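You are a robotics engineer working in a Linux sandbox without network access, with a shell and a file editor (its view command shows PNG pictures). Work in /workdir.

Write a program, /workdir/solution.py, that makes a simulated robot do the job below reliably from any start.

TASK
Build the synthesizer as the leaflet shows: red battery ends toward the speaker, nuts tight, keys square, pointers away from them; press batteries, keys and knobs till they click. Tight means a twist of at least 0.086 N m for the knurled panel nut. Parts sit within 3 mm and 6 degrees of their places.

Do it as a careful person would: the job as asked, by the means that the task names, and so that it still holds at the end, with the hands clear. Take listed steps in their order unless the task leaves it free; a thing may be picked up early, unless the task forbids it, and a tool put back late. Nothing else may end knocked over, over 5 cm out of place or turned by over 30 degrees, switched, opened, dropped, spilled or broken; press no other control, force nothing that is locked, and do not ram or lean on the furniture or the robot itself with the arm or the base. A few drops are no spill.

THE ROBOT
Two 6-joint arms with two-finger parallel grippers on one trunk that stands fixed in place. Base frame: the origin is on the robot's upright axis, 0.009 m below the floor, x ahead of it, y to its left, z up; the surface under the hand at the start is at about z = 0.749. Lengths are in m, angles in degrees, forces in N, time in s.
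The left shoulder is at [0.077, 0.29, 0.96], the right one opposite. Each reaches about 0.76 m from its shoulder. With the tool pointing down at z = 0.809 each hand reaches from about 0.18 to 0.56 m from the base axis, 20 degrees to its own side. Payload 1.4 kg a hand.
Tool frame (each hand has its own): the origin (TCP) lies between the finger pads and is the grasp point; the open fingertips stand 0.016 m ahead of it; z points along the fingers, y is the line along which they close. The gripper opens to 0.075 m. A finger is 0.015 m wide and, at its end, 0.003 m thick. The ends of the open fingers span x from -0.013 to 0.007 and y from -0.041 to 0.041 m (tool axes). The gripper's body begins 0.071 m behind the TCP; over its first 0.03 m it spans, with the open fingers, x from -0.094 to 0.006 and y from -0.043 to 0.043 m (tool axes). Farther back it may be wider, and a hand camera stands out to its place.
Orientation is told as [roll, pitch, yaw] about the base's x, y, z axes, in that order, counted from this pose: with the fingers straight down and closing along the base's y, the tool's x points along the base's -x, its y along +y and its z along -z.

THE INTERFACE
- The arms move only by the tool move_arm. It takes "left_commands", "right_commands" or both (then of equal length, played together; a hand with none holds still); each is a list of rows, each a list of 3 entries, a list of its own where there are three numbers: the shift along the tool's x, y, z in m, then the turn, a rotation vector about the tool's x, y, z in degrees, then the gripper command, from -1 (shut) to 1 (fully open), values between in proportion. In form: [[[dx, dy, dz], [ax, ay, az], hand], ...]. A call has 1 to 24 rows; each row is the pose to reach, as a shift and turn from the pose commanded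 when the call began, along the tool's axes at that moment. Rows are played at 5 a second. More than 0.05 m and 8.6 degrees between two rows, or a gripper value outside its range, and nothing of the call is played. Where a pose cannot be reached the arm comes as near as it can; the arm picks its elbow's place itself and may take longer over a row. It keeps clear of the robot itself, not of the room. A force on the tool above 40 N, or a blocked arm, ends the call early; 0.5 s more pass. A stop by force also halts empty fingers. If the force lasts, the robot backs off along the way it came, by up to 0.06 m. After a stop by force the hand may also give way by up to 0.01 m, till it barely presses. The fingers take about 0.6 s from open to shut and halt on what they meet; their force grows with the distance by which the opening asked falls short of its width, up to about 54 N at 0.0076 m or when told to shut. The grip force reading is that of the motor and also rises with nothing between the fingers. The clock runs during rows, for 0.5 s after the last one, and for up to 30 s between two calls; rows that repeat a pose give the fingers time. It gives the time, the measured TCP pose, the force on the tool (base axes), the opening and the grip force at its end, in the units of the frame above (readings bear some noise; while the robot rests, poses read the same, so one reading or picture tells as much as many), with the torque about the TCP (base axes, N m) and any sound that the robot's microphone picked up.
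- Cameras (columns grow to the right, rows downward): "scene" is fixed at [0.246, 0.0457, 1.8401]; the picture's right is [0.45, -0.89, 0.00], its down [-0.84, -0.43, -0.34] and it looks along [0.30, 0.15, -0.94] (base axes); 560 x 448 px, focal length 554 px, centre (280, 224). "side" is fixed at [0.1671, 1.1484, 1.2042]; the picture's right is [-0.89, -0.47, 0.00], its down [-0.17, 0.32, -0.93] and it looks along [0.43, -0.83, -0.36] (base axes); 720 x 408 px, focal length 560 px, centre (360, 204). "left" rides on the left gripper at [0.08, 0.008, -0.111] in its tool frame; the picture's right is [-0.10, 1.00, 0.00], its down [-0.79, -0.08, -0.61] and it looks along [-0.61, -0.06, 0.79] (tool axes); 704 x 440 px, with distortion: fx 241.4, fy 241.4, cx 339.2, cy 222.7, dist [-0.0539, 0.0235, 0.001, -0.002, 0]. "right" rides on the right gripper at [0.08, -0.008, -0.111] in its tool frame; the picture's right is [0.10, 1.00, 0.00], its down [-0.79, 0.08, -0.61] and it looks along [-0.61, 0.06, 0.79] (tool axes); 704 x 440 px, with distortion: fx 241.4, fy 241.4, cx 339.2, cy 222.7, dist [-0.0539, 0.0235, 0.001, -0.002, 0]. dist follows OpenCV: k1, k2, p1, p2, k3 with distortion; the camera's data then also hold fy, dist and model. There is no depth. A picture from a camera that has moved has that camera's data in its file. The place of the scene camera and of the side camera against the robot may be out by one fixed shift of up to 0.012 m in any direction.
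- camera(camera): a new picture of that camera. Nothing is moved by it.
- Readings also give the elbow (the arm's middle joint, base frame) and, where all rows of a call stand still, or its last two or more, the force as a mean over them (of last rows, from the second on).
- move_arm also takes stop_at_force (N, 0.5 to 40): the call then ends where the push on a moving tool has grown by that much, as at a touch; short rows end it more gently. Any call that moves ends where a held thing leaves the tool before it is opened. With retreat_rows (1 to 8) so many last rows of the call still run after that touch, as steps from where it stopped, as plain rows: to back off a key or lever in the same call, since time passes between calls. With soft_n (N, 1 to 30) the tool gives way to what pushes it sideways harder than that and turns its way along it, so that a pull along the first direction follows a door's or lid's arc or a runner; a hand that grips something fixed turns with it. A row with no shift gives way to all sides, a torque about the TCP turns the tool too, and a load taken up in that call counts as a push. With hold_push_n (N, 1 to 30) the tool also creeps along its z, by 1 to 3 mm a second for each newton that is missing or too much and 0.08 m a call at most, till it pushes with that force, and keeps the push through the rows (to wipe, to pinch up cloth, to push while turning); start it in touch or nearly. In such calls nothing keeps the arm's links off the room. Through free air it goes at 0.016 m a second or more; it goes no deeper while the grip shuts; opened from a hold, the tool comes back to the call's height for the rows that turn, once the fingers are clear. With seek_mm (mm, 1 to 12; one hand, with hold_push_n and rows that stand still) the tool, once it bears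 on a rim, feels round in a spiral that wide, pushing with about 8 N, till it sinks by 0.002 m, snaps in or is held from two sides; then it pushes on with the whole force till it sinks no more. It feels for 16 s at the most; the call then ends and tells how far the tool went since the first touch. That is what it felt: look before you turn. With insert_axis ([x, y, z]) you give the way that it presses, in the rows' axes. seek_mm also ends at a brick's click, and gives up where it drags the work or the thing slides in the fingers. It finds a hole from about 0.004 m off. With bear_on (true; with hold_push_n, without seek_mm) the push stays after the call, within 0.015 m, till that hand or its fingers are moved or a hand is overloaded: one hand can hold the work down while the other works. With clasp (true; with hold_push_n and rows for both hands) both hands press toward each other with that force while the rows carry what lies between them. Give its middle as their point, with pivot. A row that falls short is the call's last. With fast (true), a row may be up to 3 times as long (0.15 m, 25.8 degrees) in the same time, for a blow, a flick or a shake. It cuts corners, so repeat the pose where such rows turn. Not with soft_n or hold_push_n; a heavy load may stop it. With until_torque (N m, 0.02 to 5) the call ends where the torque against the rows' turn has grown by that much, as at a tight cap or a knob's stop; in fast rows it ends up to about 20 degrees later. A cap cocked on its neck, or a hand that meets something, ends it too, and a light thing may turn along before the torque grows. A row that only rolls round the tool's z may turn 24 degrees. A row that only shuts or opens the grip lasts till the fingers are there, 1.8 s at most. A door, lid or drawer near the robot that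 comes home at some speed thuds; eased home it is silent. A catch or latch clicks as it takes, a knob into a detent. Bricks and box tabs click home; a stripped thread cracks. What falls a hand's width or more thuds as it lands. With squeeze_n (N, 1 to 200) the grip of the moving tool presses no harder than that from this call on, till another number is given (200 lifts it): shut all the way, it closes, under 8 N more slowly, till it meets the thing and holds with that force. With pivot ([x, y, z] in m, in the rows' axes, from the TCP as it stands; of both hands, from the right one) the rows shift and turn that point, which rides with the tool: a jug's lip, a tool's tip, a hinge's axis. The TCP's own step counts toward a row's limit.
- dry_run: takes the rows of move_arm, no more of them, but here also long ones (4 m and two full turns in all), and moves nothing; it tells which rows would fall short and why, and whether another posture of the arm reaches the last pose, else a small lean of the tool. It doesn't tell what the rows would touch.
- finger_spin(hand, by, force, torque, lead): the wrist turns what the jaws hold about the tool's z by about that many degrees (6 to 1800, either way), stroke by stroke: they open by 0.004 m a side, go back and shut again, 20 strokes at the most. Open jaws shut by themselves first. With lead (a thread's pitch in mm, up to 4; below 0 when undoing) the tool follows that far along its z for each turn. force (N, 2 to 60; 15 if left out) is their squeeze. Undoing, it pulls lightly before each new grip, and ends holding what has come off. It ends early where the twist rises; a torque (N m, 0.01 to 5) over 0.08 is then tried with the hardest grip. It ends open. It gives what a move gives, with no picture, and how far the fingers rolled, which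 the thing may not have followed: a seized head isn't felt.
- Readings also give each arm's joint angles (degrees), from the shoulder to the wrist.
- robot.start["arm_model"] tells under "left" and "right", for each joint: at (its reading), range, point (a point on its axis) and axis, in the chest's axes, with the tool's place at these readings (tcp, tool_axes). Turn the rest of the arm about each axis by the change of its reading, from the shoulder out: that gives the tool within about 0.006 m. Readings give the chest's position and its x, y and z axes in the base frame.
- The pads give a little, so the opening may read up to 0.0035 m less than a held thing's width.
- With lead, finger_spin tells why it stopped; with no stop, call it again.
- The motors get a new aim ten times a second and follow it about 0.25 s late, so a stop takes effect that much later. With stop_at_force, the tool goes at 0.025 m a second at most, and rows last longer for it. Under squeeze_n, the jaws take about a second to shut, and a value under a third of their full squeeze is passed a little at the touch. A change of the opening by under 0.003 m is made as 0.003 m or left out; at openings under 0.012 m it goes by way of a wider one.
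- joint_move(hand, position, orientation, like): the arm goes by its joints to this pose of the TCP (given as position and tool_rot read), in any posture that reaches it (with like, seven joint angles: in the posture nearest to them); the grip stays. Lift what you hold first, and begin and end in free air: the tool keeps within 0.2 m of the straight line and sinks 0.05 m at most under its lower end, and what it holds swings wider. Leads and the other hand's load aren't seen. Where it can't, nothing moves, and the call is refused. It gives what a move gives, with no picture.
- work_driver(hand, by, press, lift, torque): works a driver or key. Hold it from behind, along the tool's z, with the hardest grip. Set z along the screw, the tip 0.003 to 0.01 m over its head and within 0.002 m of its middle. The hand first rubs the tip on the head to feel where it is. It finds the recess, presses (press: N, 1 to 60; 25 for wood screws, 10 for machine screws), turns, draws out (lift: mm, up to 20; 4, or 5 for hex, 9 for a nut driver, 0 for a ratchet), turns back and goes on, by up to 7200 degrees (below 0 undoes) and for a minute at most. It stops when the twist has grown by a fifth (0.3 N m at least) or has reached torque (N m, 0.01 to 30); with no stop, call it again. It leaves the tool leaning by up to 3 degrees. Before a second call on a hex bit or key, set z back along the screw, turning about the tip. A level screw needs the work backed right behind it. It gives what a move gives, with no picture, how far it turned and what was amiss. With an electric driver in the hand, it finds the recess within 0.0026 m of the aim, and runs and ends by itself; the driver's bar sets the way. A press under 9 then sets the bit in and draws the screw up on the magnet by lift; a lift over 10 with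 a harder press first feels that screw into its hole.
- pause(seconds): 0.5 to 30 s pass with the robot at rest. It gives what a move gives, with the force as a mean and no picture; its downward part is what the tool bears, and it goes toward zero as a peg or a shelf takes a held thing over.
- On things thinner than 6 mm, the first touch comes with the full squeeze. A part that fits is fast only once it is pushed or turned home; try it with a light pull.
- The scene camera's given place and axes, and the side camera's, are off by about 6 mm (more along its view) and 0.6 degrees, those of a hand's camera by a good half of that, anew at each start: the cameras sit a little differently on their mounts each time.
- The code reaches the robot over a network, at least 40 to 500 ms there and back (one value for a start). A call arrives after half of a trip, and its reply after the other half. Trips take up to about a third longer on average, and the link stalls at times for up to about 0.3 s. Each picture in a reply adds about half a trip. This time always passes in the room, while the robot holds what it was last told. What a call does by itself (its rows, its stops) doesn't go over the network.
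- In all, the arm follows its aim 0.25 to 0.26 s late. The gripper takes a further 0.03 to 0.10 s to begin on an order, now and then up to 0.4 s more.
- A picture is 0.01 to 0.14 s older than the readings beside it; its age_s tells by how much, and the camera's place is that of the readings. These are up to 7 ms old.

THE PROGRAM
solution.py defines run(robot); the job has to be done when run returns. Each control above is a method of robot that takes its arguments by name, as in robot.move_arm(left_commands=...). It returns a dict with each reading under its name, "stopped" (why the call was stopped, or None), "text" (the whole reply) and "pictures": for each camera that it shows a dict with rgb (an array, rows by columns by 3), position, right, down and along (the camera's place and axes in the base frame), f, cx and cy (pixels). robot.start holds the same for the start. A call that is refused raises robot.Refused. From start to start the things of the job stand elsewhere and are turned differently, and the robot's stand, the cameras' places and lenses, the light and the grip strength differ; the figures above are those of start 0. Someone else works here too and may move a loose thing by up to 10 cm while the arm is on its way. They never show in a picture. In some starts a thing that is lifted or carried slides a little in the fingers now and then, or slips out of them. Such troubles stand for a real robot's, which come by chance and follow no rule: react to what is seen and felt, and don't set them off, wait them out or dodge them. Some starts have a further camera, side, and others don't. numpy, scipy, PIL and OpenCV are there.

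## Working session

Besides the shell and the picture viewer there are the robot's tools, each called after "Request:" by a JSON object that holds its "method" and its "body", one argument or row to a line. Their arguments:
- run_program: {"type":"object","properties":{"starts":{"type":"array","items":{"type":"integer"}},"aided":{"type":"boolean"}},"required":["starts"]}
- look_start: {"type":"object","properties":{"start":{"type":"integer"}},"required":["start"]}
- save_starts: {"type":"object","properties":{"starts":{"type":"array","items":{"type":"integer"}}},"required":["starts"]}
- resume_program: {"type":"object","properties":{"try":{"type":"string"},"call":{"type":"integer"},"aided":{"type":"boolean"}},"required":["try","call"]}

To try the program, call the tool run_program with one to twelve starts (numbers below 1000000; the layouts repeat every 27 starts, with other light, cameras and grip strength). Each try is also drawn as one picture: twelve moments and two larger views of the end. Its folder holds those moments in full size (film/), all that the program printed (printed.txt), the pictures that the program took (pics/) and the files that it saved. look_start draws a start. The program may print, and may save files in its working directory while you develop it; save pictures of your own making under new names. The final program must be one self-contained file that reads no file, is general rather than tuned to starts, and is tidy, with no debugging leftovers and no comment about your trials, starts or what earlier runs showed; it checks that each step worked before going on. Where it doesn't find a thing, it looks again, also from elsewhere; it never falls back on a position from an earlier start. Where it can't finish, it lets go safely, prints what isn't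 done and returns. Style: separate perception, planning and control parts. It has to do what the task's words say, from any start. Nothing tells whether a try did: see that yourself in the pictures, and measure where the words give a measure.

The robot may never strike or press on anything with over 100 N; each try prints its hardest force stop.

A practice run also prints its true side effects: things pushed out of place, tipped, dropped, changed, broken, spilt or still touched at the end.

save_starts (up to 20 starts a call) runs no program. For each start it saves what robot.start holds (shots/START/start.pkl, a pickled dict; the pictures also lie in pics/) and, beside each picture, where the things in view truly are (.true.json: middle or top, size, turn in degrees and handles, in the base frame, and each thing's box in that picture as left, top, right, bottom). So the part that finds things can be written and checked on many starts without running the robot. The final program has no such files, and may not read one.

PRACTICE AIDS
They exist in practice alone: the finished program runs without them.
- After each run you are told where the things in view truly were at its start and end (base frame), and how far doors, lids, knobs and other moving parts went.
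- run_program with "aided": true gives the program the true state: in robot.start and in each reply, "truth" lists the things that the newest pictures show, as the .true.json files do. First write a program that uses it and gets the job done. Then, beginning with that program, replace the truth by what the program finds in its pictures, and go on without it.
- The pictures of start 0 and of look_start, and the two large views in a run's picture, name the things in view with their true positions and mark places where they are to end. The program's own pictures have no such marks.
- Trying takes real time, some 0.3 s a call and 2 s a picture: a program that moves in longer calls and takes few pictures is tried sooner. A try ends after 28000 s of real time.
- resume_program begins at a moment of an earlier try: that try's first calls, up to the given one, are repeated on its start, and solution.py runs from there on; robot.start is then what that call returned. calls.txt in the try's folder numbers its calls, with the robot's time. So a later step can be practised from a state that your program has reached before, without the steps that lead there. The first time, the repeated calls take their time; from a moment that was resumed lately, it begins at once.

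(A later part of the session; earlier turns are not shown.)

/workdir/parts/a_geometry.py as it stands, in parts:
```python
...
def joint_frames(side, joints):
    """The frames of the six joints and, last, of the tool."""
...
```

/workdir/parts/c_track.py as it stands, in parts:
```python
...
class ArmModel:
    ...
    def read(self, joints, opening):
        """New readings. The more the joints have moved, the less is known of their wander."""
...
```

```bash
cd /workdir && cat parts/c_track.py; cat dev/job.py dev/log.py
```

```text
# =============================================================================
# Perception 1: fitting a shape's edges to a picture
# =============================================================================

class Picture:
    """A camera's picture and its lens. Points are given in the camera's frame."""

    def __init__(self, data):
        self.smooth = cv2.GaussianBlur(data["rgb"].astype(np.float32), (0, 0), 0.7)
        self.size = np.array(self.smooth.shape[1::-1])
        self.focal, self.centre = data["f"], np.array([data["cx"], data["cy"]])
        self.distortion = np.array(data.get("dist", np.zeros(5)), float)
        axes = Rotation.from_matrix(np.transpose([data["right"], data["down"], data["along"]]))
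        self.reported = pose(axes.as_matrix(), np.multiply(data["position"], 1000))
        self.covered = np.zeros(self.smooth.shape[:2], np.uint8)

    def project(self, points):
        x, y = np.moveaxis(points[..., :2] / np.maximum(points[..., 2:], 1), -1, 0)
        k1, k2, p1, p2, k3 = self.distortion
        r = np.minimum(x * x + y * y, 6)
        gain = 1 + r * (k1 + r * (k2 + r * k3)) + np.clip(2 * (p1 * y + p2 * x), -0.1, 0.1)
        return np.stack([x * gain + p2 * r, y * gain + p1 * r], -1) * self.focal + self.centre

    def rays(self, pixels):
        flat = (np.reshape(pixels, (-1, 1, 2)) - self.centre) / self.focal
        return np.c_[cv2.undistortPoints(flat, np.eye(3), self.distortion)[:, 0], np.ones(len(flat))]

    def sample(self, pixels, image=None):
        """Colours at a two-dimensional array of pixel positions."""
        return cv2.remap(self.smooth if image is None else image, pixels.astype(np.float32), None,
                         cv2.INTER_LINEAR, borderMode=cv2.BORDER_REPLICATE)

    def log_blur(self, pixels):
        return cv2.GaussianBlur(cv2.log(self.smooth + 25), (0, 0), pixels)

    def shows(self, points):
        pixels = self.project(points)
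        inside = (points[..., Z] > 20) & (pixels > 3).all(-1) & (pixels < self.size - 4).all(-1)
        column, row = pixels[inside].astype(int).T
        inside[inside] = self.covered[row, column] == 0
        return inside

    def cover(self, shape, view):
        """Marks where the camera's own gripper hides the view."""
        for solid in shape.solids:
            points = carry(view, solid.points)
            if points[:, Z].min() > 5:
                between = (points[:, None] + points[None]).reshape(-1, 3) / 2
                cv2.fillConvexPoly(self.covered, cv2.convexHull(self.project(between).round().astype(np.int32)), 1)
        self.covered[int(0.7 * self.size[1]):] = 1
        self.covered = cv2.dilate(self.covered, np.ones((5, 5), np.uint8))


def trace(placed, rays):
    """Depth and colour that rays from the camera meet among (shape, view) pairs."""
    depth, colour = np.full(len(rays), np.inf), np.full((len(rays), 3), np.nan)
    directions = unit(rays)
    for shape, view in placed:
        middle = view[:3, 3]
        if (directions @ middle).max() ** 2 > middle @ middle - shape.radius ** 2:
            shape.cast(-middle @ view[:3, :3], rays @ view[:3, :3], depth, colour)
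    return depth, colour


class Outline:
    """Points on those edges of a shape that a picture should show, view being its pose in the camera."""
    FEWEST = 8

    def __init__(self, picture, shape, view, others, spacing):
        self.picture = picture
        first, second = (shape.sides @ inv(view)[:, 3] > 0).T
        shown = (first != second) | (first & second & shape.sharp)
        edges = shape.edges[shown]
        ends = np.clip(picture.project(carry(view, edges)), -300, 1000)
        counts = norm(ends[:, 0] - ends[:, 1], axis=1) * shape.weights[shown] / spacing
        run = np.r_[0, np.cumsum(counts)]
        marks = np.arange(0.5, run[-1])
        index = np.searchsorted(run, marks) - 1
        along = edges[index, 1] - edges[index, 0]
        self.points = edges[index, 0] + along * ((marks - run[index]) / counts[index])[:, None]
        self.along, self.contrast = unit(along), np.zeros_like(along)
        self.keep(picture.shows(carry(view, self.points)))
        if len(self.points):
            self.drop_hidden(view, [(shape, view)] + others)
        self.share = len(self.points) / max(len(marks), 1)
        self.usable = len(self.points) >= self.FEWEST

    def keep(self, which):
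        self.points, self.along, self.contrast = self.points[which], self.along[which], self.contrast[which]

    def drop_hidden(self, view, placed):
        """Also notes which way the colour should change across each edge, where that is known."""
        pixels, normals = self.in_picture(view)
        beside = self.picture.rays([pixels - 0.8 * normals, pixels + 0.8 * normals])
        depth, colour = trace(placed, np.vstack([carry(view, self.points), beside]))
        _, before, after = np.split(colour, 3)
        dark_before, dark_after = (side[:, 0] == COLOURS["rubber"][0] for side in (before, after))
        change = np.nan_to_num(after - before)
        hue = change - 0.8 * change.mean(1, keepdims=True)
        on_felt = (before[:, :1] == COLOURS["felt"][0]) | (after[:, :1] == COLOURS["felt"][0])
        change = np.where((norm(hue, axis=1, keepdims=True) > 55) | on_felt, hue, change)
        change += 200.0 * (dark_before * 1 - dark_after)[:, None]
        self.contrast = unit(change) * (norm(change, axis=1, keepdims=True) > 50)
        self.keep((depth[:len(pixels)] > 0.997) & ~(dark_before & dark_after))

    def in_picture(self, view):
        pixels, ahead = self.picture.project(carry(view, [self.points, self.points + 0.1 * self.along]))
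        return pixels, unit(ahead - pixels)[:, ::-1] * [1, -1]

    def motion(self, view, directions):
        """How far each point moves along a direction in the picture, for each part of a twist."""
        points = carry(view, self.points)
        pull = np.c_[directions, -(directions * points[:, :2]).sum(1) / points[:, Z]]
        pull = pull * self.picture.focal / points[:, 2:] @ view[:3, :3]
        return np.c_[pull, np.cross(self.points, pull)]

    def match(self, view, span):
        """The likeliest edge within span pixels of each point: its place, normal, strength and darker side."""
        pixels, normals = self.in_picture(view)
        steps = np.arange(-span - 1.5, span + 1.6, 0.5)
        line = pixels[:, None] + normals[:, None] * steps[:, None]
        profile = sum(self.picture.sample(line + normals[:, None, ::-1] * [k, -k]) for k in (-1, 0, 1)) / 3
        change = profile[:, 2:] - profile[:, :-2]
        slope = norm(change, axis=2)
        middle, steps = slope[:, 1:-1], steps[2:-2]
        peak = (middle >= slope[:, 2:]) & (middle > slope[:, :-2]) & (middle > 4)
        peak &= (change[:, 1:-1] * self.contrast[:, None]).sum(2) >= 0.3 * middle * self.contrast.any(1)[:, None]
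        relative = (middle / (profile[:, 2:-2].mean(2) + 25)) ** 2
        strength = peak * relative / (relative + 0.01)
        best = (strength * np.exp(-0.85 * (steps / span) ** 2)).argmax(1)
        rows = np.arange(len(best))
        low, top, high = (slope[rows, best + k] for k in range(3))
        offset = steps[best] + 0.25 * np.clip((low - high) / np.minimum(low - 2 * top + high, -1e-6), -1, 1)
        darker = np.tanh((profile[rows, best] - profile[rows, best + 4]).mean(1) / 40)
        return pixels + normals * offset[:, None], normals, strength[rows, best], darker


def likeness(picture, shape, view, others):
    """The share of a shape's visible area that has about the hue it should have."""
    grid = np.mgrid[-1:1:13j, -1:1:13j, :1].reshape(3, -1).T
    rays = view[:3, 3] + 0.8 * shape.radius * grid
    depth, colour = trace([(shape, view)], rays)
    shown = (depth < trace(others, rays)[0]) & picture.shows(rays)
    if not shown.any():
        return 0
    seen, wanted = np.log([picture.sample(picture.project(rays[None, shown]))[0] + 25, np.nan_to_num(colour[shown]) + 25])
    seen, wanted = seen - seen.mean(1, keepdims=True), wanted - wanted.mean(1, keepdims=True)
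    along = (seen * unit(wanted)).sum(1)
    return np.where(norm(wanted, axis=1) < 0.2, norm(seen, axis=1) < 0.3,
                    (along > 0.85 * norm(seen, axis=1)) & (along > 0.3 * norm(wanted, axis=1))).mean()


Fit = namedtuple("Fit", "score view share information pull")
USUAL_SPILL, SPILL_DOUBT = 0.2, 0.3


def refine(picture, shape, others, expected, spread, view):
    """Moves a view till the shape's edges lie on the picture's, held to the expected view by its spread.

    Light spills over edges toward their darker side; by how many pixels is fitted along with the view.
    """
    spacing = np.clip(shape.radius * picture.focal / norm(view[:3, 3]) / 12, 1.2, 3)
    stiffness, spill = block_diag(inv(spread + doubt(0.3, 0.1)), SPILL_DOUBT ** -2), USUAL_SPILL
    for spans in ((3.5, 2.5), (2, 2)):
        outline = Outline(picture, shape, view, others, spacing)
        if not outline.usable:
            return Fit(0, view, 0, None, None)
        trust = 12 / (1 + len(outline.points) / 40)
        for span in spans:
            found, normals, strength, darker = outline.match(view, span)
            motion = np.c_[outline.motion(view, normals), darker]
            for _ in range(3):
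                miss = ((found - picture.project(carry(view, outline.points))) * normals).sum(1) - spill * darker
                weighted = motion.T * trust * strength / (1 + (miss / (0.4 * span)) ** 2) ** 2
                information, pull = weighted @ motion, weighted @ miss
                strayed = np.r_[twist_between(expected, view), spill - USUAL_SPILL]
                step = np.linalg.solve(information + stiffness, pull - stiffness @ strayed)
                view, spill = moved(view, step[:6]), spill + step[6]
    pull -= information @ step
    information -= np.outer(information[6], information[6]) / (information + stiffness)[6, 6]
    return Fit((strength * np.exp(-0.8 * miss ** 2)).mean(), view, outline.share, information[:6, :6], pull[:6])


def likely_views(picture, shape, others, expected, spread):
    """A coarse-to-fine random search for the few views, within the spread, that lie best on edges."""
    outline = Outline(picture, shape, expected, others, 2)
    if not outline.usable:
        return [expected]
    random = np.random.default_rng(len(outline.points))
    outline.keep(random.permutation(len(outline.points))[:160])
    pixels, normals = (a.astype(np.float32) for a in outline.in_picture(expected))
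    root = np.linalg.cholesky(spread + doubt(0.1, 0.01))
    motion = np.stack([outline.motion(expected, normals * 0 + axis) for axis in np.eye(2)], 1).reshape(-1, 6) @ root
    metric = motion.T @ motion / len(pixels)
    reach = np.sqrt(np.trace(metric))
    if reach < 1.5:
        return [expected]
    guesses = np.vstack([np.zeros(6), 1.3 * random.normal(size=(int(min(100 * reach, 1500)), 6))])
    known, contrast = outline.contrast.any(1), outline.contrast.astype(np.float32)
    for blur in np.repeat([b for b in (3.5, 2.4, 1.6) if b < reach / 4] + [1.0], 2):
        image = picture.log_blur(blur)
        places = pixels + (guesses @ motion.T).astype(np.float32).reshape(len(guesses), -1, 2)
        across = normals * np.float32(blur)
        change = picture.sample(places + across, image) - picture.sample(places - across, image)
        slope = np.where(known, np.einsum("ijk,jk->ij", change, contrast).clip(0),
                         np.sqrt(np.einsum("ijk,ijk->ij", change, change)))
        merit = (slope / (slope + 0.25)).mean(1) - 0.001 * (guesses ** 2).sum(1)
        best = guesses[np.argsort(-merit)[:int(np.clip(2 * reach, 8, 30))]]
        jitter = np.linalg.cholesky(inv(2 * np.eye(6) + 0.75 * metric / blur ** 2))
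        guesses = np.vstack([best, np.repeat(best, 20, 0) + random.normal(size=(20 * len(best), 6)) @ jitter.T])
    distinct = []
    for guess in best:
        if all((guess - other) @ metric @ (guess - other) > 6 for other in distinct):
            distinct.append(guess)
    return [moved(expected, root @ guess) for guess in distinct[:3]]


def locate(picture, shape, others, expected, spread):
    fits = [refine(picture, shape, others, expected, spread, view)
            for view in likely_views(picture, shape, others, expected, spread)]
    return max(fits, key=lambda fit: fit.score)


# =============================================================================
# Perception 2: one Kalman filter over the arms' errors and all poses
# =============================================================================

class Belief:
    """The joint covariance of members that each own some slots and can be corrected."""

    def __init__(self):
        self.covariance = np.zeros((0, 0))
        self.members = []

    def enrol(self, member, covariance):
        size = len(self.covariance)
        self.covariance = np.pad(self.covariance, (0, len(covariance)))
        self.covariance[size:, size:] = covariance
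        self.members.append(member)
        return slice(size, size + len(covariance))

    def fade(self, slots, memory, noise):
        """Keeps that share of the errors in these slots and adds fresh ones."""
        self.covariance[slots] *= np.reshape(memory, (-1, 1))
        self.covariance[:, slots] *= memory
        self.covariance[slots, slots] += noise

    def expect(self, camera, body):
        """A body's view in a camera, how it depends on the slots, and its spread."""
        place = body.pose
        sensitivity = adjoint(inv(place)) @ (body.sensitivity() - camera.sensitivity())
        return inv(camera.pose) @ place, sensitivity, sensitivity @ self.covariance @ sensitivity.T

    def surprise(self, camera, body, fit):
        """By how many standard deviations a fit differs from what was expected."""
        view, _, spread = self.expect(camera, body)
        spread = spread + doubt(0.7, 0.35)
        push = np.linalg.solve(np.eye(6) + fit.information @ spread,
                               fit.information @ twist_between(view, fit.view) + fit.pull)
        return np.sqrt(push @ spread @ push)

    def fuse(self, camera, body, fit):
        total = np.zeros(len(self.covariance))
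        for _ in range(3):
            view, sensitivity, spread = self.expect(camera, body)
            gain = self.covariance @ sensitivity.T @ inv(np.eye(6) + fit.information @ spread)
            step = gain @ (fit.information @ (sensitivity @ total - twist_between(fit.view, view)) + fit.pull) - total
            for member in self.members:
                member.correct(step[member.slots])
            total += step
            if abs(step).max() < 1:
                break
        shrunk = self.covariance - gain @ fit.information @ (sensitivity @ self.covariance)
        self.covariance = (shrunk + shrunk.T) / 2


class Body:
    """A thing with a pose in its parent, which is an arm, another body or None."""

    def __init__(self, belief, name, shape=None):
        self.belief, self.name, self.shape = belief, name, shape
        self.kind = name.split()[-1]
        self.parent, self.local = None, np.eye(4)
        self.slots = belief.enrol(self, np.zeros((6, 6)))

    def put(self, parent, local, spread):
        self.parent, self.local = parent, local
        self.belief.fade(self.slots, 0, spread)
        return self

    def loosen(self, spread):
        self.belief.fade(self.slots, 1, spread)

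    def correct(self, step):
        if step.any():
            self.local = moved(self.local, step)

    @property
    def pose(self):
        return self.local if self.parent is None else self.parent.pose @ self.local

    def sensitivity(self):
        result = np.zeros((6, len(self.belief.covariance))) if self.parent is None else self.parent.sensitivity()
        result[:, self.slots] = adjoint(self.pose)
        return result


class ArmModel:
    """Where a tool truly is, reckoned from the left shoulder: the arm sits askew, its joints are off their readings."""
    MOUNT_PITCH = -0.9
    MOUNT_DOUBT = {"left": (0, (0.3, 0.5, 0)), "right": ((9, 6, 6), (0.3, 0.5, 0.5))}
    OFFSET_DOUBT = (0.3, 0.4, 0.5, 2.2, 2, 2.5)
    SAG = np.array([0, 0.06, 0.05, 0.2, 0, 0])
    PLAY = np.array([0, 0, 0, 0.11, 0.17, 0])
    WANDER = np.array([0.15, 0.08, 0.08, 0.15, 0.2, 0.15])

    def __init__(self, belief, side):
        self.belief, self.side = belief, side
        self.mount = Body(belief, "mount").put(None, shift(*SHOULDERS[side]) @ turn(Y, self.MOUNT_PITCH),
                                               doubt(*self.MOUNT_DOUBT[side]))
        self.errors = np.zeros((2, 6))
        self.slots = belief.enrol(self, np.diag(np.r_[self.OFFSET_DOUBT, self.WANDER] ** 2))
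        self.reading, self.opening = np.zeros(6), 0.0
        self.sag = self.frames = None
        self.read(self.reading, self.opening)

    def read(self, joints, opening):
        """New readings. The more the joints have moved, the less is known of their wander."""
        travel = abs(joints - self.reading)
        memory = np.exp(-travel - travel.max() / 10)
        self.belief.fade(slice(self.slots.stop - 6, self.slots.stop), memory,
                         np.diag((1 - memory ** 2) * self.WANDER ** 2))
        self.errors[1] *= memory
        self.reading, self.opening, self.sag = joints, opening, self.sag_at(joints)
        self.correct(np.zeros(12))

    def sag_at(self, joints):
        torques = gravity_torques(joint_frames(self.side, joints))
        return self.SAG * torques + self.PLAY * np.tanh(torques / 0.05)

    def correct(self, step):
        self.errors += step.reshape(2, 6)
        self.frames = joint_frames(self.side, self.reading + self.errors.sum(0) + self.sag)

    @property
    def askew(self):
        return self.mount.pose @ shift(*-SHOULDERS[self.side])

    @property
    def pose(self):
        return self.askew @ self.frames[-1]

    def sensitivity(self):
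        result = self.mount.sensitivity()
        result[:, self.slots] = np.tile(np.radians(joint_twists(self.askew @ self.frames)), 2)
        return result

    def reading_for(self, tool):
        """The joint readings at which the tool truly has this pose; roughly, for a stack of poses."""
        joints = solve_joints(self.side, inv(self.askew) @ tool) - self.errors.sum(0)
        return joints - (self.sag_at(joints) if joints.ndim == 1 else self.sag)
_job_run=_final_run
def _ypr(T): return Rotation.from_matrix(T[:3,:3]).as_euler('ZYX',True).round(1)
def _true(b):
    c=[t for t in _TR[0] or [] if b.name in t['name']]
    if not c or not b.parent: return ''
    t=min(c,key=lambda t:norm(tpose(t)[:3,3]-b.pose[:3,3])); return f"[true d {(b.pose[:3,3]-tpose(t)[:3,3]).round(1)} yaw {wrapped(heading(b.pose[:,0])-t['yaw']):.1f} tilt {t['tilt']}]"
_TR=[None]; _SPY=[None]; _A=[None]
def _body(b): return f"{b.name} in {getattr(b.parent,'name',getattr(b.parent,'side',None))} {b.local[:3,3].round(1)} {_ypr(b.local)}"
def _fmt(a):
    if isinstance(a,Body): return a.name
    if isinstance(a,Move): return f"Move({a.cost:.1f} {a.side} w{a.grasp.width:.0f} t{180-lean(a.grasp.grips):.0f} x{a.grasp.grips[0,3]:.0f} {'final' if a.final else 'relay'} to {a.goal[:3,3].round()} {heading(a.goal[:,0]):.0f})"
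    if isinstance(a,(bool,np.bool_,int,str)): return str(a)
    if isinstance(a,float): return f'{a:.1f}'
    if isinstance(a,np.ndarray) and a.ndim==1: return str(a.round(1))
    return ''
def _wrap(cls,name,pre=False,post=None):
    f=getattr(cls,name)
    def g(self,*a,**k):
        if pre: log(f'> {name}',*map(_fmt,a),f"#{_SPY[0].n} t{_SPY[0].last['time']:.0f}")
        try: r=f(self,*a,**k)
        except (Setback,Lost) as e:
            if not hasattr(e,'seen'): e.seen=1; log('!!',name,type(e).__name__,e,f'#{_SPY[0].n}')
            raise
        if post: log(f'   {name}',_fmt(r),post(self,*a))
        return r
    setattr(cls,name,g)
def _after_survey(self): return ''.join(f'\n      {_body(b)} {_true(b)}' for b in self.scene.trays+self.scene.parts)
for _n in ('bring_plinth','install'): _wrap(Assembly,_n,True)
_wrap(Assembly,'plan')
def sits(kind,miss,proud,_f=sits):
    r=_f(kind,miss,proud); import sys; p=sys._getframe(1).f_locals['part']; log(f'   sits {r} {rel(np.eye(4),miss).round(1)} {_true(p)}'); return r
_wrap(Assembly,'amiss',True)
for _n in ('pick','lay','drag','fit','push_home','tighten','recover'): _wrap(Hands,_n,True,(lambda *a:'') if _n in('fit','push_home') else None)
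_wrap(Hands,'see_load',post=lambda s,arm,shot:rel(np.eye(4),arm.load.local@s.taken_from.grasp.grips).round(1))
_wrap(Lookout,'survey',True,_after_survey)
_wrap(Lookout,'inspect',True,lambda s,p,*a:_body(p)+_true(p))
_wrap(Finder,'long_thing',post=lambda s,b,*a:_body(b))
def _rub(self,tool,a,b,_f=Arm.rub):
    _f(self,tool,a,b); log('   rub',(self.model.pose-tool)[:3,3].round(1))
Arm.rub=_rub
_wrap(Arm,'grip',post=lambda *a:'')
_wrap(Arm,'press',post=lambda s,f:f'snapped {s.snapped}')
_wrap(Arm,'wrench',post=lambda s,*a:f"lag {(s.aim-s.model.reading)[5]:.1f} T {s.scene.readings[s.side+'_ft_torque']}")
def _ease(self,tool,mm=8,_f=Arm.ease):
    r=_f(self,tool,mm)
    import sys; L=sys._getframe(1).f_locals
    if mm<8 or norm(r)>2: log('   ease',mm,r.round(1),f"o{L['offset']}" if 'offset' in L else '')
    return r
Arm.ease=_ease
_CAP=2900
def _track(self,shot,body,*a,_f=Scene.track,**k):
    r=_f(self,shot,body,*a,**k); import sys
    if body.kind!='fingers' and sys._getframe(1).f_code.co_name not in('views','follow','long_thing'):
        f=r or self.measure(shot,body); log(f"     see #{_SPY[0].n} {body.kind} {'' if r else 'NO '}{f.score:.2f}/{f.share:.2f}")
    return r
Scene.track=_track
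def _sight(self,part,views,count,near,rise,_f=Finder.sightings):
    r=_f(self,part,views,count,near,rise); log('     sight',part.name,round(rise),*[f'{s.score:.2f}@{s.place[0,3]:.0f},{s.place[1,3]:.0f},t{lean(s.place):.0f}' for s in sorted(r,key=lambda s:-s.score)[:count+1]]); return r
Finder.sightings=_sight
def _init(self,robot,_f=Assembly.__init__): _A[0]=self; _f(self,robot)
Assembly.__init__=_init
_SF=[]
def _shot(s,side,d,_f=Scene.shot):
    if not _SF: _SF.append(open('states.pkl','wb'))
    names={id(b):i for i,b in enumerate(s.belief.members)}
    pickle.dump((_SPY[0].n,[s.belief.covariance]+[(names.get(id(b.parent)),b.local) if hasattr(b,'local') else (b.errors,b.reading,b.opening) for b in s.belief.members]),_SF[0]); _SF[0].flush()
    return _f(s,side,d)
Scene.shot=_shot
def _install(self,part,seat,*a,_f=Assembly.install):
    try: _f(self,part,seat,*a)
    except Lost:
        if part.kind not in('nut','knob','key'): raise
        log('!! SKIPPED',part.name); print('SKIPPED',part.name); self.to_do.remove(part); part.parent=part.parent or self.scene.table
Assembly.install=_install; Assembly.ATTEMPTS=8
def main(robot):
    _SPY[0]=robot; cam=robot.camera
    def camera(**k):
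        if robot.last['time']>_CAP: raise KeyError('TIME')
        r=cam(**k); _TR[0]=r.get('truth'); return r
    robot.camera=camera
    _job_run(robot); log('LEFT',len(_A[0].to_do))
# ---- dev harness
import pickle, time, os, traceback
np.set_printoptions(precision=2,suppress=True,linewidth=170); cv2.setNumThreads(1)
_F=None
def log(*a):
    global _F
    if _F is None: _F=open('log.txt','w')
    print(*a,file=_F,flush=True)
class Spy:
    def __init__(s,robot):
        s.robot=robot; s.start=robot.start; s.Refused=robot.Refused; s.n=0; s.last=robot.start; s.f=open('replies.pkl','wb'); pickle.dump(robot.start,s.f)
    def __getattr__(s,name):
        def call(**kw):
            s.n+=1
            try: r=getattr(s.robot,name)(**kw)
            except s.Refused as e: log('  #',s.n,name,'REFUSED',e); pickle.dump((name,kw,str(e)),s.f); raise
            keep=dict(r); keep['pictures']={c:{**p,'rgb':cv2.imencode('.png',p['rgb'],[cv2.IMWRITE_PNG_COMPRESSION,1])[1]} for c,p in r['pictures'].items()}
            pickle.dump((name,kw,keep),s.f); s.f.flush()
            if name!='camera':
                s.last=r; t=[l for l in r['text'].split('\n') if l and not l.startswith(('left_','right_','chest','time','stop')) and 'joints allow' not in l]
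                if t or r['stopped']: log('  #',s.n,name,r['time'],(r['stopped'] or '').split('): ')[-1][:60],t)
            return r
        return call
class Hybrid:
    def __init__(s,robot):
        st=os.getcwd().split('start')[-1].split('_')[0]
        run,n=[l.split() for l in open('/workdir/resume.txt') if l.split()[0].split('start')[-1].split('_')[0]==st][-1]
        f=open(f'/workdir/runs/{run}/replies.pkl','rb'); s.start=pickle.load(f); s.R=[pickle.load(f) for _ in range(int(n))]; s.robot=robot; s.Refused=robot.Refused; s.last=s.start
    def __getattr__(s,name):
        def call(**kw):
            while name=='camera' and s.R and s.R[0][0]!='camera': s.R.pop(0)
            if not s.R: return getattr(s.robot,name)(**kw)
            if name!='camera' and s.R[0][0]=='camera': return s.last
            r=s.R.pop(0)[2]
            if not s.R: log('=== LIVE')
            if isinstance(r,str): raise s.Refused(r)
            if name!='camera': s.last=r
            return {**r,'pictures':{c:{**p,'rgb':cv2.imdecode(p['rgb'],1)} for c,p in r['pictures'].items()}}
        return call
def rel(a,b):
    t=twist_between(a,b); return np.r_[t[:3],np.degrees(t[3:])]
def tpose(t):
    T=shift(*np.multiply(t['centre'],1000))@turn(Z,t['yaw']); k=t['name'].split()[-1]
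    return T@{'plinth':shift(z=-33),'board':shift(z=-12),'panel':shift(z=-1.5)}.get(k,np.eye(4))
def polar(h,az,r,z,tilt=0,yaw=0): return shift(*SHOULDERS[h][:2],z)@turn(Z,az)@shift(r)@turn(Z,yaw)@turn(Y,-tilt)@FINGERS_DOWN
_final_run=globals().get("run")
def run(robot):
    t0=time.process_time(); spy=Spy(Hybrid(robot) if robot.start['time']>0 else robot)
    try: main(spy)
    except Exception: log(traceback.format_exc()); print('CRASH')
    import resource; log('mem',resource.getrusage(resource.RUSAGE_SELF).ru_maxrss//1024,'cpu',round(time.process_time()-t0),'calls',spy.n,'time',spy.last['time'])
```

```bash
cd /workdir && cat tools/ins.py tools/lg.sh tools/lf.sh tools/ed.py build.py tools/blk.py; nproc; free -m
```

```text
# ins.py RUN name n ... : repeats the inspection whose last shot is n
exec(open('/workdir/tools/st.py').read().split("if __name__")[0])
rows=[];L=[]
for a in sys.argv[1:]:
    if 'start' in a: r=Run(a); continue
    if not a.isdigit(): name=a.replace('_',' '); continue
    n=int(a); ns=[k for k in r.S if k<=n][-3:]; r.at([k for k in r.S if k>n][0]); sc=r.sc; S=[r.shot(k) for k in ns]
    aim=carry(S[1].picture.reported,[0,-70,190])[0]
    part=min([b for b in sc.parts if b.name==name],key=lambda b:norm(b.pose[:3,3]-aim))
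    Lk=Lookout(None,sc,Planner(sc)); V=Lk.views(S); t0=time.time()
    F=sorted(Lk.finder.sightings(part,V,1,part.pose[:3,3],0 if part.pose[2,3]-sc.table.pose[2,3]<40 else 51),key=lambda s:-s.score)[:2]
    print(a,[f'{s.score:.2f}@{s.place[:3,3].round()} t{lean(s.place):.0f} b{np.round(Lk.finder.bores(V,s.place,part),2)}' for s in F],f'{time.time()-t0:.1f}s')
    rows.append(np.vstack([chips(sc,V,part.shape,F[0].place,size=130,mm=17,without=part,dots=d) for d in (0,1)])); L.append(a)
mont(rows,'/tmp/a.png',4,1,L)
#!/bin/bash
# lg.sh RUN FROMPATTERN NLINES WIDTH : compact log
sed -n "/$2/,\$p" /workdir/runs/$1/log.txt | grep -av '^      [a-z]' | grep -av 'NO 0.../0.0[0-4]' | sed 's/^ *//; s/  */ /g; s/\[ /[/g; s/ \]/]/g; s/^see //; s/true d /T/; s/ tilt / t/; s/ yaw / y/; s/^ease /e/; s/^inspect [a-z ]* in /in /' | awk '/^sits False/{ if (p ~ /^in table/ && $0 ~ /[0-9][0-9][0-9]\./) next} {p=$0} /^(>|!!|cpu|Trace|LEFT)/{printf "\n"} {printf "%s; ", $0}' | grep -av '^> recover' | head -${3:-60} | cut -c1-${4:-520}
#!/bin/bash
# lf.sh RUN FROM NLINES WIDTH : like lg.sh without sightings and settles
/workdir/tools/lg.sh $1 "$2" 2000 9000 | sed -E 's/#[0-9]+ (panel|board|plinth|nut|knob|key|battery|speaker) 0\...\/[01]\...; //g; s/#[0-9]+ (board|plinth) NO [^;]*; //g; s/e8 [^;]*; //g; s/(see_load [^;]*; )+(see_load [^;]*; )/\2/g; s/see_load/L/g; s/(grip 1[456]\.. ; ){3,}/grips; /g; s/ move_arm [0-9.]*//g; s/the torque grew[^;]*;[^;]*;/TORQUE;/g; s/(sits True [^;]*; )sits (True|False)[^;]*;/\1\2;/g; s/ to \[[0-9. -]*\] -90\)/)/; s/ #([0-9]+) t[0-9]+;/ #\1;/; s/\["(left|right) hand out of reach[^]]*\]/OOR/g' | grep -av '^> install' | head -${3:-60} | cut -c1-${4:-400}
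def ed(f,*pairs):
    p=f'/workdir/parts/{f}.py' if '/' not in f else f'/workdir/{f}.py'; s=open(p).read()
    for a,b in zip(pairs[::2],pairs[1::2]):
        if isinstance(a,tuple): i=s.index(a[0]); j=s.index(a[1],i+1) if a[1] else len(s); s=s[:i]+b+s[j:]
        else:
            assert s.count(a)==1,(s.count(a),a); s=s.replace(a,b)
    open(p,'w').write(s)
import sys,glob
src='\n\n'.join(open(f).read() for f in sorted(glob.glob('/workdir/parts/[a-y]_*.py')))
for f in sys.argv[1:]: src+='\n\n'+open(f'/workdir/dev/{f}.py').read()
compile(src,'solution.py','exec'); open('/workdir/solution.py','w').write(src); print(src.count('\n'),'lines')
import symtable,builtins
top=symtable.symtable(src,'s','exec'); names={s.get_name() for s in top.get_symbols() if s.is_assigned() or s.is_imported()}|set(dir(builtins))
def walk(t):
    for s in t.get_symbols():
        if s.is_global() and s.get_name() not in names: print('UNDEFINED',s.get_name(),'in',t.get_name())
    for c in t.get_children(): walk(c)
walk(top)
# blk.py RUN n : hand pose after call n and its nearest points to things
exec(open('/workdir/tools/st.py').read().split("if __name__")[0])
for a in sys.argv[1:]:
    if 'start' in a: r=Run(a); continue
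    n=int(a); k=[k for k in r.S if k<n][-1]; sh=r.at(k); sc=r.sc; sc.readings=r.R[n-1][2]; sc.catch_up(); arm=sc.arms[sh.side]; T=arm.pose
    P,_=hand_points(arm.opening); W=carry(T,P); G={'table':W[:,2]-sc.table.pose[2,3]}
    for i,b in enumerate(sc.known()): G[b.name+str(i)]=b.shape.distance(carry(inv(b.pose),W),40)
    print(n,sh.side,T[:3,3].round(),'x',T[:3,0],'z',T[:3,2],arm.reading.round(),sc.readings[sh.side+'_wrist_force'],sc.readings[sh.side+'_ft_torque'])
    for nm,g in G.items():
        if g.min()<30: print('   ',nm,*[f'{g[m].min():.1f}@{P[m][g[m].argmin()].round()}' for m in (P[:,2]>-20,P[:,2]<-20)])
2
               total        used        free      shared  buff/cache   available
Mem:            3984         346        2754          13        1111        3637
Swap:              0           0           0
```

```bash
cd /workdir && cat tools/st.py; grep -a "robot's body\|leant on" runs/0*/log.txt | cut -c1-260; python - <<'E'
exec(open('/workdir/tools/st.py').read().split("if __name__")[0])
F=joint_frames('right',[64,33,138,-10,35,-113]); print(F[:,:3,3].round())
E
```

```text
exec(open('/workdir/tools/replay.py').read())
import shutil,types
def snap(sc):
    names={id(b):i for i,b in enumerate(sc.belief.members)}
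    return [sc.belief.covariance.copy()]+[(names.get(id(b.parent)),b.local.copy()) if hasattr(b,'local') else (b.errors.copy(),b.reading,b.opening) for b in sc.belief.members]
def rebuild(run):
    """replays the run's own solution and stores the state before each picture"""
    os.makedirs('/tmp/rp',exist_ok=True); G={}; exec(open(f'/workdir/runs/{run}/solution.py').read(),G); R=Fake(run); f=open(f'/workdir/runs/{run}/states.pkl','wb'); o=G['Scene'].shot
    def shot(s,side,d): pickle.dump((R.n,snap(s)),f); return o(s,side,d)
    G['Scene'].shot=shot; os.chdir('/tmp/rp')
    try: G['main'](R)
    except End: pass
    os.chdir('/workdir'); f.close()
class Run:
    def __init__(s,run):
        s.start,s.R=records(run); p=f'/workdir/runs/{run}/states.pkl'
        if not os.path.exists(p): rebuild(run)
        f=open(p,'rb'); s.S={}
        try:
            while 1: n,x=pickle.load(f); s.S[n]=x
        except Exception: pass
        s.sc=Scene(s.start)
    def shot(s,n):
        side=s.R[n-1][1]['camera']; sh=s.sc.shot(side,decode(s.R[n-1][2])['pictures'][side]); i=s.sc.belief.members.index(s.sc.arms[side])
        sh=sh._replace(opening=s.S[n][i+1][2]); s.sc.mask_gripper(sh); return sh
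    def at(s,n):
        sc=s.sc; S=s.S[n]; M=sc.belief.members
        for b,x in zip(M,S[1:]):
            if len(x)==2: b.parent=None if x[0] is None else M[x[0]]; b.local=x[1].copy()
            else: b.read(x[1],x[2]); b.errors=x[0].copy(); b.correct(np.zeros(12))
        sc.belief.covariance=S[0].astype(float); sc.readings=[r[2] for r in s.R[:n] if r[0]!='camera'][-1]
        return s.shot(n)
    def truth(s,n): return s.R[n-1][2].get('truth')
if __name__=='__main__':
    ims=[];L=[]
    for a in sys.argv[1:]:
        if 'start' in a: r=Run(a); continue
        sh=r.at(int(a)); ims.append(draw(r.sc,sh,1.3)[:400]); L.append(a)
    mont(ims,'/tmp/a.png',2,1,L)
runs/017_start13/log.txt:  # 755 move_arm 1674.3  ["right hand out of reach, approached as far as the arm can: row 1 (row 1: the arm would meet the robot's body; short by 0.007 m and 1.0 degrees)"]
runs/017_start13/log.txt:  # 756 move_arm 1675.2  ["right hand out of reach, approached as far as the arm can: row 1 (row 1: the arm would meet the robot's body; short by 0.01 m and 2.0 degrees)"]
runs/017_start13/log.txt:  # 757 move_arm 1676.0  ["right hand out of reach, approached as far as the arm can: row 1 (row 1: the arm would meet the robot's body; short by 0.011 m and 2.0 degrees)"]
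runs/017_start13/log.txt:  # 759 move_arm 1676.9  ["right hand out of reach, approached as far as the arm can: row 1 (row 1: the arm would meet the robot's body; short by 0.012 m and 2.0 degrees)"]
runs/017_start13/log.txt:  # 760 move_arm 1677.7  ["right hand out of reach, approached as far as the arm can: row 1 (row 1: the arm would meet the robot's body; short by 0.009 m and 2.0 degrees)"]
runs/017_start13/log.txt:  # 777 move_arm 1710.2  ["left hand out of reach, approached as far as the arm can: row 2 (row 2: the arm would meet the robot's body; short by 0.013 m and 4.0 degrees)"]
runs/017_start13/log.txt:  # 778 move_arm 1711.0  ["left hand out of reach, approached as far as the arm can: row 1 (row 1: the arm would meet the robot's body; short by 0.014 m and 2.0 degrees)"]
runs/017_start13/log.txt:  # 779 move_arm 1711.8  ["left hand out of reach, approached as far as the arm can: row 1 (row 1: the arm would meet the robot's body; short by 0.013 m and 2.0 degrees)"]
runs/017_start13/log.txt:  # 781 move_arm 1712.8  ["left hand out of reach, approached as far as the arm can: row 1 (row 1: the arm would meet the robot's body; short by 0.018 m and 2.0 degrees)"]
runs/017_start13/log.txt:  # 782 move_arm 1713.6  ["left hand out of reach, approached as far as the arm can: row 1 (row 1: the arm would meet the robot's body; short by 0.013 m and 2.0 degrees)"]
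runs/017_start13/log.txt:  # 908 move_arm 1980.0  ["left hand out of reach, approached as far as the arm can: row 2 (row 2: the arm would meet the robot's body; short by 0.009 m and 2.0 degrees)"]
runs/017_start13/log.txt:  # 909 move_arm 1980.8  ["left hand out of reach, approached as far as the arm can: row 1 (row 1: the arm would meet the robot's body; short by 0.015 m and 2.0 degrees)"]
runs/017_start13/log.txt:  # 910 move_arm 1981.6  ["left hand out of reach, approached as far as the arm can: row 1 (row 1: the arm would meet the robot's body; short by 0.014 m and 2.0 degrees)"]
runs/017_start13/log.txt:  # 912 move_arm 1982.6  ["left hand out of reach, approached as far as the arm can: row 1 (row 1: the arm would meet the robot's body; short by 0.019 m and 2.0 degrees)"]
runs/017_start13/log.txt:  # 913 move_arm 1983.4  ["left hand out of reach, approached as far as the arm can: row 1 (row 1: the arm would meet the robot's body; short by 0.015 m and 2.0 degrees)"]
runs/017_start13/log.txt:  # 944 move_arm 2047.7  ["right hand out of reach, approached as far as the arm can: row 1 (row 1: the arm would meet the robot's body; short by 0.011 m and 2.0 degrees)"]
runs/017_start13/log.txt:  # 945 move_arm 2048.5  ["right hand out of reach, approached as far as the arm can: row 1 (row 1: the arm would meet the robot's body; short by 0.008 m and 2.0 degrees)"]
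runs/017_start13/log.txt:  # 946 move_arm 2049.3  ["right hand out of reach, approached as far as the arm can: row 1 (row 1: the arm would meet the robot's body; short by 0.009 m and 2.0 degrees)"]
runs/017_start13/log.txt:  # 948 move_arm 2050.3  ["right hand out of reach, approached as far as the arm can: row 1 (row 1: the arm would meet the robot's body; short by 0.013 m and 2.0 degrees)"]
runs/017_start13/log.txt:  # 949 move_arm 2051.1  ["right hand out of reach, approached as far as the arm can: row 1 (row 1: the arm would meet the robot's body; short by 0.007 m and 1.0 degrees)"]
runs/017_start13/log.txt:  # 961 move_arm 2071.7  ['the right forearm leant on something, up to 8 N']
runs/017_start13/log.txt:  # 963 move_arm 2075.7  ['the right forearm leant on something, up to 14 N']
runs/017_start13/log.txt:  # 964 move_arm 2079.1  ['the right forearm leant on something, up to 13 N']
runs/017_start13/log.txt:  # 965 move_arm 2082.5  ['the right forearm leant on something, up to 14 N']
runs/017_start13/log.txt:  # 967 move_arm 2086.5  ['the right forearm leant on something, up to 20 N']
runs/017_start13/log.txt:  # 968 move_arm 2089.9  ['the right forearm leant on something, up to 21 N']
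runs/017_start13/log.txt:  # 969 move_arm 2093.3  ['the right forearm leant on something, up to 20 N']
runs/017_start13/log.txt:  # 970 move_arm 2096.7  ['the right forearm leant on something, up to 20 N']
runs/017_start13/log.txt:  # 971 move_arm 2097.8  ['the right forearm leant on something, up to 18 N']
runs/017_start13/log.txt:  # 972 move_arm 2098.8  ['the right forearm leant on something, up to 17 N']
runs/017_start13/log.txt:  # 973 move_arm 2104.0  ['the right forearm leant on something, up to 6 N']
runs/017_start13/log.txt:  # 1341 move_arm 2918.5  ["right hand out of reach, approached as far as the arm can: row 4 (row 4: the arm would meet the robot's body; short by 0.006 m and 1.0 degrees)"]
runs/017_start13/log.txt:  # 1342 move_arm 2919.3  ["right hand out of reach, approached as far as the arm can: row 1 (row 1: the arm would meet the robot's body; short by 0.005 m and 1.0 degrees)"]
runs/017_start5/log.txt:  # 297 move_arm 718.1  ["right hand out of reach, approached as far as the arm can: row 4 (row 4: the arm would meet the robot's body; short by 0.004 m and 8.0 degrees)"]
runs/017_start5/log.txt:  # 305 move_arm 739.7  ["left hand out of reach, approached as far as the arm can: row 4 (row 4: the arm would meet the robot's body; short by 0.007 m and 2.0 degrees)"]
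runs/017_start5/log.txt:  # 306 move_arm 741.0  ["left hand out of reach, approached as far as the arm can: row 2 (row 2: the arm would meet the robot's body; short by 0.008 m and 2.0 degrees)"]
runs/017_start5/log.txt:  # 307 move_arm 742.3  ["left hand out of reach, approached as far as the arm can: row 2 (row 2: the arm would meet the robot's body; short by 0.007 m and 2.0 degrees)"]
runs/017_start5/log.txt:  # 309 move_arm 744.7  ["left hand out of reach, approached as far as the arm can: row 3 (row 3: the arm would meet the robot's body; short by 0.006 m and 2.0 degrees)"]
runs/017_start5/log.txt:  # 804 move_arm 2019.9  ["right hand out of reach, approached as far as the arm can: row 5 (row 5: the arm would meet the robot's body; short by 0.008 m and 1.0 degrees)"]
runs/017_start5/log.txt:  # 805 move_arm 2021.1  ["right hand out of reach, approached as far as the arm can: row 1 (row 1: the arm would meet the robot's body; short by 0.005 m and 1.0 degrees)"]
runs/017_start5/log.txt:  # 806 move_arm 2022.2  ["right hand out of reach, approached as far as the arm can: row 1 (row 1: the arm would meet the robot's body; short by 0.006 m and 1.0 degrees)"]
runs/017_start5/log.txt:  # 1320 move_arm 3294.1  ["right hand out of reach, approached as far as the arm can: row 3 (row 3: the arm would meet the robot's body; short by 0.004 m and 1.0 degrees)"]
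runs/017_start5/log.txt:  # 1321 move_arm 3295.2  ["right hand out of reach, approached as far as the arm can: row 1 (row 1: the arm would meet the robot's body; short by 0.006 m and 1.0 degrees)"]
runs/017_start5/log.txt:  # 1456 move_arm 3596.7  ["right hand out of reach, approached as far as the arm can: row 5 (row 5: the arm would meet the robot's body; short by 0.008 m and 1.0 degrees)"]
runs/017_start5/log.txt:  # 1457 move_arm 3597.9  ["right hand out of reach, approached as far as the arm can: row 1 (row 1: the arm would meet the robot's body; short by 0.007 m and 1.0 degrees)"]
runs/017_start5/log.txt:  # 1458 move_arm 3599.2  ["right hand out of reach, approached as far as the arm can: row 2 (row 2: the arm would meet the robot's body; short by 0.004 m and 1.0 degrees)"]
runs/017_start5/log.txt:  # 1459 move_arm 3600.4  ["right hand out of reach, approached as far as the arm can: row 1 (row 1: the arm would meet the robot's body; short by 0.005 m and 1.0 degrees)"]
runs/017_start5/log.txt:  # 1460 move_arm 3601.5  ["right hand out of reach, approached as far as the arm can: row 1 (row 1: the arm would meet the robot's body; short by 0.006 m and 1.0 degrees)"]
runs/018_start1/log.txt:  # 348 move_arm 741.4  ["right hand out of reach, approached as far as the arm can: row 3 (row 3: the arm would meet the robot's body; short by 0.004 m and 1.0 degrees)"]
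runs/018_start12/log.txt:  # 455 move_arm 1104.2  ["right hand out of reach, approached as far as the arm can: row 6 (row 6: the arm would meet the robot's body; short by 0.011 m and 0.0 degrees)"]
[[  60. -300.  960.]
 [  69. -282.  960.]
 [ 132. -153. 1181.]
 [ 175.  -65.  949.]
 [ 185.  -43.  879.]
 [ 185.  -43.  879.]
 [ 324.  -52.  778.]]
```

```bash
cd /workdir && tools/lf.sh 018_start22 'install nut' 40 500 | head -50
```

```text
> inspect nut #385; sight nut 0 0.97@351,-115,t0 0.25@211,-182,t90; in table [351.3 -115.2 6.4] [0.5 -0. 0.1][T[-4.7 -4.2 4.4] y-33.5 t0]; 
> pick nut Move(1.0 left w18 t0 x0 final) #391; grip 15.4 ; 
> fit nut Move(1.0 left w18 t0 x0 final) #402; L [-1.4 -0.1 -0.1 -0.5 1. -0.1]; e2 [2.5 -0.2 13.1] o0; L [-0.9 -0.1 0. -0.5 0.4 -0.1]; e2 [2.4 -0.2 13.] o1.4; L [-0.7 -0.1 -0.2 -0.1 0.2 0.1]; e2 [-0.3 0.5 6.5] o-1.4; fit False ; sits True [0.2 1.3 2.8 1.3 1.3 15.5] [T[-3. -1.4 2.9] y-24.2 t0]; True; sits False [0.2 1.3 2.8 1.3 1.3 15.5] [T[-3. -1.4 2.9] y-24.2 t0]; 
> tighten nut #425; grips; # 499 TORQUE; grip 15.2 ; # 506 TORQUE; wrench True lag 2.3 T [0.02, 0.21, 0.17]; sits True [-0. 0.4 0.2 0.1 1.6 15.6] [T[-6.9 0.1 5.1] y-3.6 t0]; True; sits True [-0. 0.4 0.2 0.1 1.6 15.6] [T[-6.9 0.1 5.1] y-3.6 t0]; 
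> inspect nut #514; sight nut 0 0.99@438,-320,t0 0.79@436,-320,t0; in table [438.5 -320.1 7.7] [2.9 -0.1 -0.][T[-3.5 -5.1 -2.5] y80.9 t0]; 
> pick nut Move(31.4 right w18 t0 x0 final to [361. -16. 797.] 31) #525; 
!! pick Setback the fingers don't get down #533; 
> inspect nut #535; sight nut 0 0.91@438,-320,t0 0.73@436,-319,t0; in table [438.3 -319.7 8.] [5.8 -0.1 -0.][T[-3.7 -4.7 -2.3] y83.8 t0]; 
> pick nut Move(29.4 right w18 t0 x0 final to [361. -16. 797.] -29) #541; 
!! pick Setback the fingers don't get down #549; 
> inspect nut #551; sight nut 0 0.83@436,-320,t0 0.74@436,-320,t0; in table [436.1 -319.9 14.5] [1.1 -0.1 0.1][T[-5.9 -4.9 4.3] y79.1 t0]; 
> pick nut Move(0.3 right w18 t0 x0 final) #557; grip 14.6 ; 
> fit nut Move(0.3 right w18 t0 x0 final) #564; L [1.3 0.1 -0.1 -0. -0.2 0.1]; e2 [2.3 1.6 12.5] o0; L [1.1 0.2 -0.2 0.1 0.3 0.3]; e2 [1.3 2.1 12.4] o1.4; L [0.9 0.2 0.1 0.6 0.4 0.1]; e2 [0.7 -0.2 5.5] o-1.4; fit False ; sits True [0.3 1.2 2.4 -0.5 0.4 14.7] [T[-5.3 -4.7 2.9] y82.1 t0]; True; sits True [0.3 1.2 2.4 -0.5 0.4 14.7] [T[-5.3 -4.7 2.9] y82.1 t0]; 
> tighten nut #589; grips; # 670 TORQUE; grip 15.8 ; # 678 TORQUE; wrench True lag 2.2 T [-0.28, 0.23, 0.1]; sits True [1.4 0.1 0.7 -1.7 1.2 14.5] [T[-6.6 -4.6 6.] y89.4 t0]; True; sits True [1.4 0.1 0.7 -1.7 1.2 14.5] [T[-6.6 -4.6 6.] y89.4 t0]; 
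> inspect red knob #689; sight red knob 0 0.64@412,-240,t0; in table [412. -240.1 16.2] [13.3 0. 0.1][T[-6. -4.1 5.3] y0.3 t0]; 
> pick red knob Move(2.3 right w18 t0 x0 relay to [340. -84. 744.] 0) #698; grip 16.6 ; 
> lay red knob Move(2.3 right w18 t0 x0 relay to [340. -84. 744.] 0) #705; L [-2.4 0.2 -1.3 0.1 1.8 1.2]; e5 [0.8 -0.1 0.8] ; 
> inspect red knob #710; sight red knob 0 0.76@342,-84,t0; in table [341.6 -83.6 8.1] [-0.9 0.1 0.3][T[-5.4 -4.6 5.2] y0.1 t0]; 
> pick red knob Move(0.4 left w18 t0 x0 final to [421. 152. 799.] -105) #716; grip 16.6 ; 
> fit red knob Move(0.4 left w18 t0 x0 final to [421. 152. 799.] -105) #732; L [-1.9 0. 0. -0.1 -0.3 -1.]; e2 [1.2 -0.7 12.7] o0; L [-1.9 -0. 0. -0.1 -0.8 -1.4]; e2 [1.1 0.1 12.8] o1.4; L [-1.9 0. 0. -0.3 -0.4 -1.]; e2 [0.4 -1.1 3.7] o-1.4; # 757 ['heard: snap']; press snapped True; fit True ; sits True [1.2 0.4 0.3 2.4 0. -0.2] [T[-3.8 -2.6 4.7] y0.6 t0]; True; 
> inspect yellow knob #761; sight yellow knob 0 0.61@449,-260,t0; in table [448.9 -259.8 16.3] [-67. 0. -0.2][T[-6.1 -4.8 5.5] y-0.0 t0]; 
> pick yellow knob Move(2.3 right w18 t0 x0 relay to [340. -84. 744.] -120) #768; grip 16.9 ; 
> lay yellow knob Move(2.3 right w18 t0 x0 relay to [340. -84. 744.] -120) #778; L [-0.7 0.3 0.5 0.3 0.8 -0.4]; e5 [0.9 0. 0.7] ; 
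> inspect yellow knob #783; sight yellow knob 0 0.68@340,-84,t0 0.21@235,-94,t90; in table [340.4 -84.3 8.] [-119.4 -0.2 -0.2][T[-5.6 -4.3 5.2] y-0.4 t0]; 
> pick yellow knob Move(0.4 left w18 t0 x0 final to [410. 113. 799.] -105) #789; grip 16.6 ; 
> fit yellow knob Move(0.4 left w18 t0 x0 final to [410. 113. 799.] -105) #803; L [-0.7 0.1 -1. 0.2 0.1 -0.7]; e2 [1.3 -2.2 3.8] o0; # 814 ['heard: snap']; press snapped True; fit True ; sits True [2. 0.5 2.2 7.3 -3.6 -2.6] [T[-4.9 -3.1 6.7] y-4.0 t0]; True; 
> inspect green knob #818; sight green knob 0 0.56@433,-190,t0; in table [432.6 -189.6 16.3] [71.6 0.3 0.2][T[-5.4 -4.6 5.6] y0.6 t0]; 
> pick green knob Move(1.3 right w18 t0 x0 final to [398. 76. 799.] -105) #825; grip 16.9 ; 
> fit green knob Move(1.3 right w18 t0 x0 final to [398. 76. 799.] -105) #833; L [-1.1 0.3 -1.3 0.2 -0.2 0.3]; e2 [1.8 1.6 12.7] o0; L [-1. 0.3 -1.4 -0. -0.7 0.2]; e2 [1.9 1.8 12.5] o1.4; L [-1.1 0.3 -1.3 0.2 -0.4 0.2]; e2 [1.3 0.7 12.4] o-1.4; L [-1.1 0.2 -1.3 0.1 -0.5 0.5]; e2 [2.1 1.6 12.6] o0; L [-1.1 0.2 -1.3 0.2 -0.6 0.5]; e2 [2.8 1.9 12.4] o2.8; L [-1. 0.2 -1.3 0.3 -0.3 0.5]; e2 [2.8 1.3 12.6] o-2.8; 
!! fit Setback the green knob doesn't go onto its seat #872; 
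> lay green knob Move(0.0 right w18 t0 x0 relay to [433. -191. 753.] 71) #873; L [-1.5 0.3 -1. 0.7 -0.6 0.6]; e5 [1. 0.3 0.8] ; 
> inspect green knob #879; sight green knob 0 0.47@434,-190,t0; in table [434.4 -190.3 16.2] [70.2 0.3 -0.][T[-5.6 -4.3 5.5] y-0.8 t0]; 
> pick green knob Move(1.5 right w18 t0 x0 final to [400. 74. 799.] -105) #885; grip 16.9 ; 
> fit green knob Move(1.5 right w18 t0 x0 final to [400. 74. 799.] -105) #894; L [-0.4 0.1 1. 0.1 -0.1 0.8]; e2 [1.3 -0.8 4.5] o0; # 905 ['heard: snap']; press snapped True; fit True ; sits True [1.1 -0.4 0.9 -1.6 -1. 0.9] [T[-6.5 -4.7 5.5] y-0.4 t0]; True; 
> inspect blue knob #909; sight blue knob 0 0.79@442,-56,t0; in table [441.8 -56.3 8.1] [-21.6 0.1 0.3]; sits False [75.1 74.2 -55.1 0.2 0.3 83.5] ; 
> pick blue knob Move(0.9 right w18 t10 x1 final to [390. 36. 800.] -105) #915; grip 16.9 ; 
> fit blue knob Move(0.9 right w18 t10 x1 final to [390. 36. 800.] -105) #924; L [-0.4 0. 0.6 -0.4 1.4 -1.5]; e2 [3.3 3.4 13.6] o0; L [-0.4 -0. 0.6 -0.2 1.8 -2.8]; e2 [2.4 1. 4.4] o1.4; # 944 ['heard: snap']; press snapped True; fit True ; sits True [1.6 -0.3 1.1 -0.7 -0.5 -0.3] ; True; 
> inspect key #948; sight key 0 0.70@598,-85,t0 0.67@594,-147,t0; in table [597.6 -85.1 6.3] [-22.3 -0.2 0.1][T[-4.4 -5.1 4.7] y-179.3 t0]; 
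> pick key Move(4.5 right w18 t40 x-0 relay to [340. -84. 743.] 30) #954; grip 17.0 ; 
```

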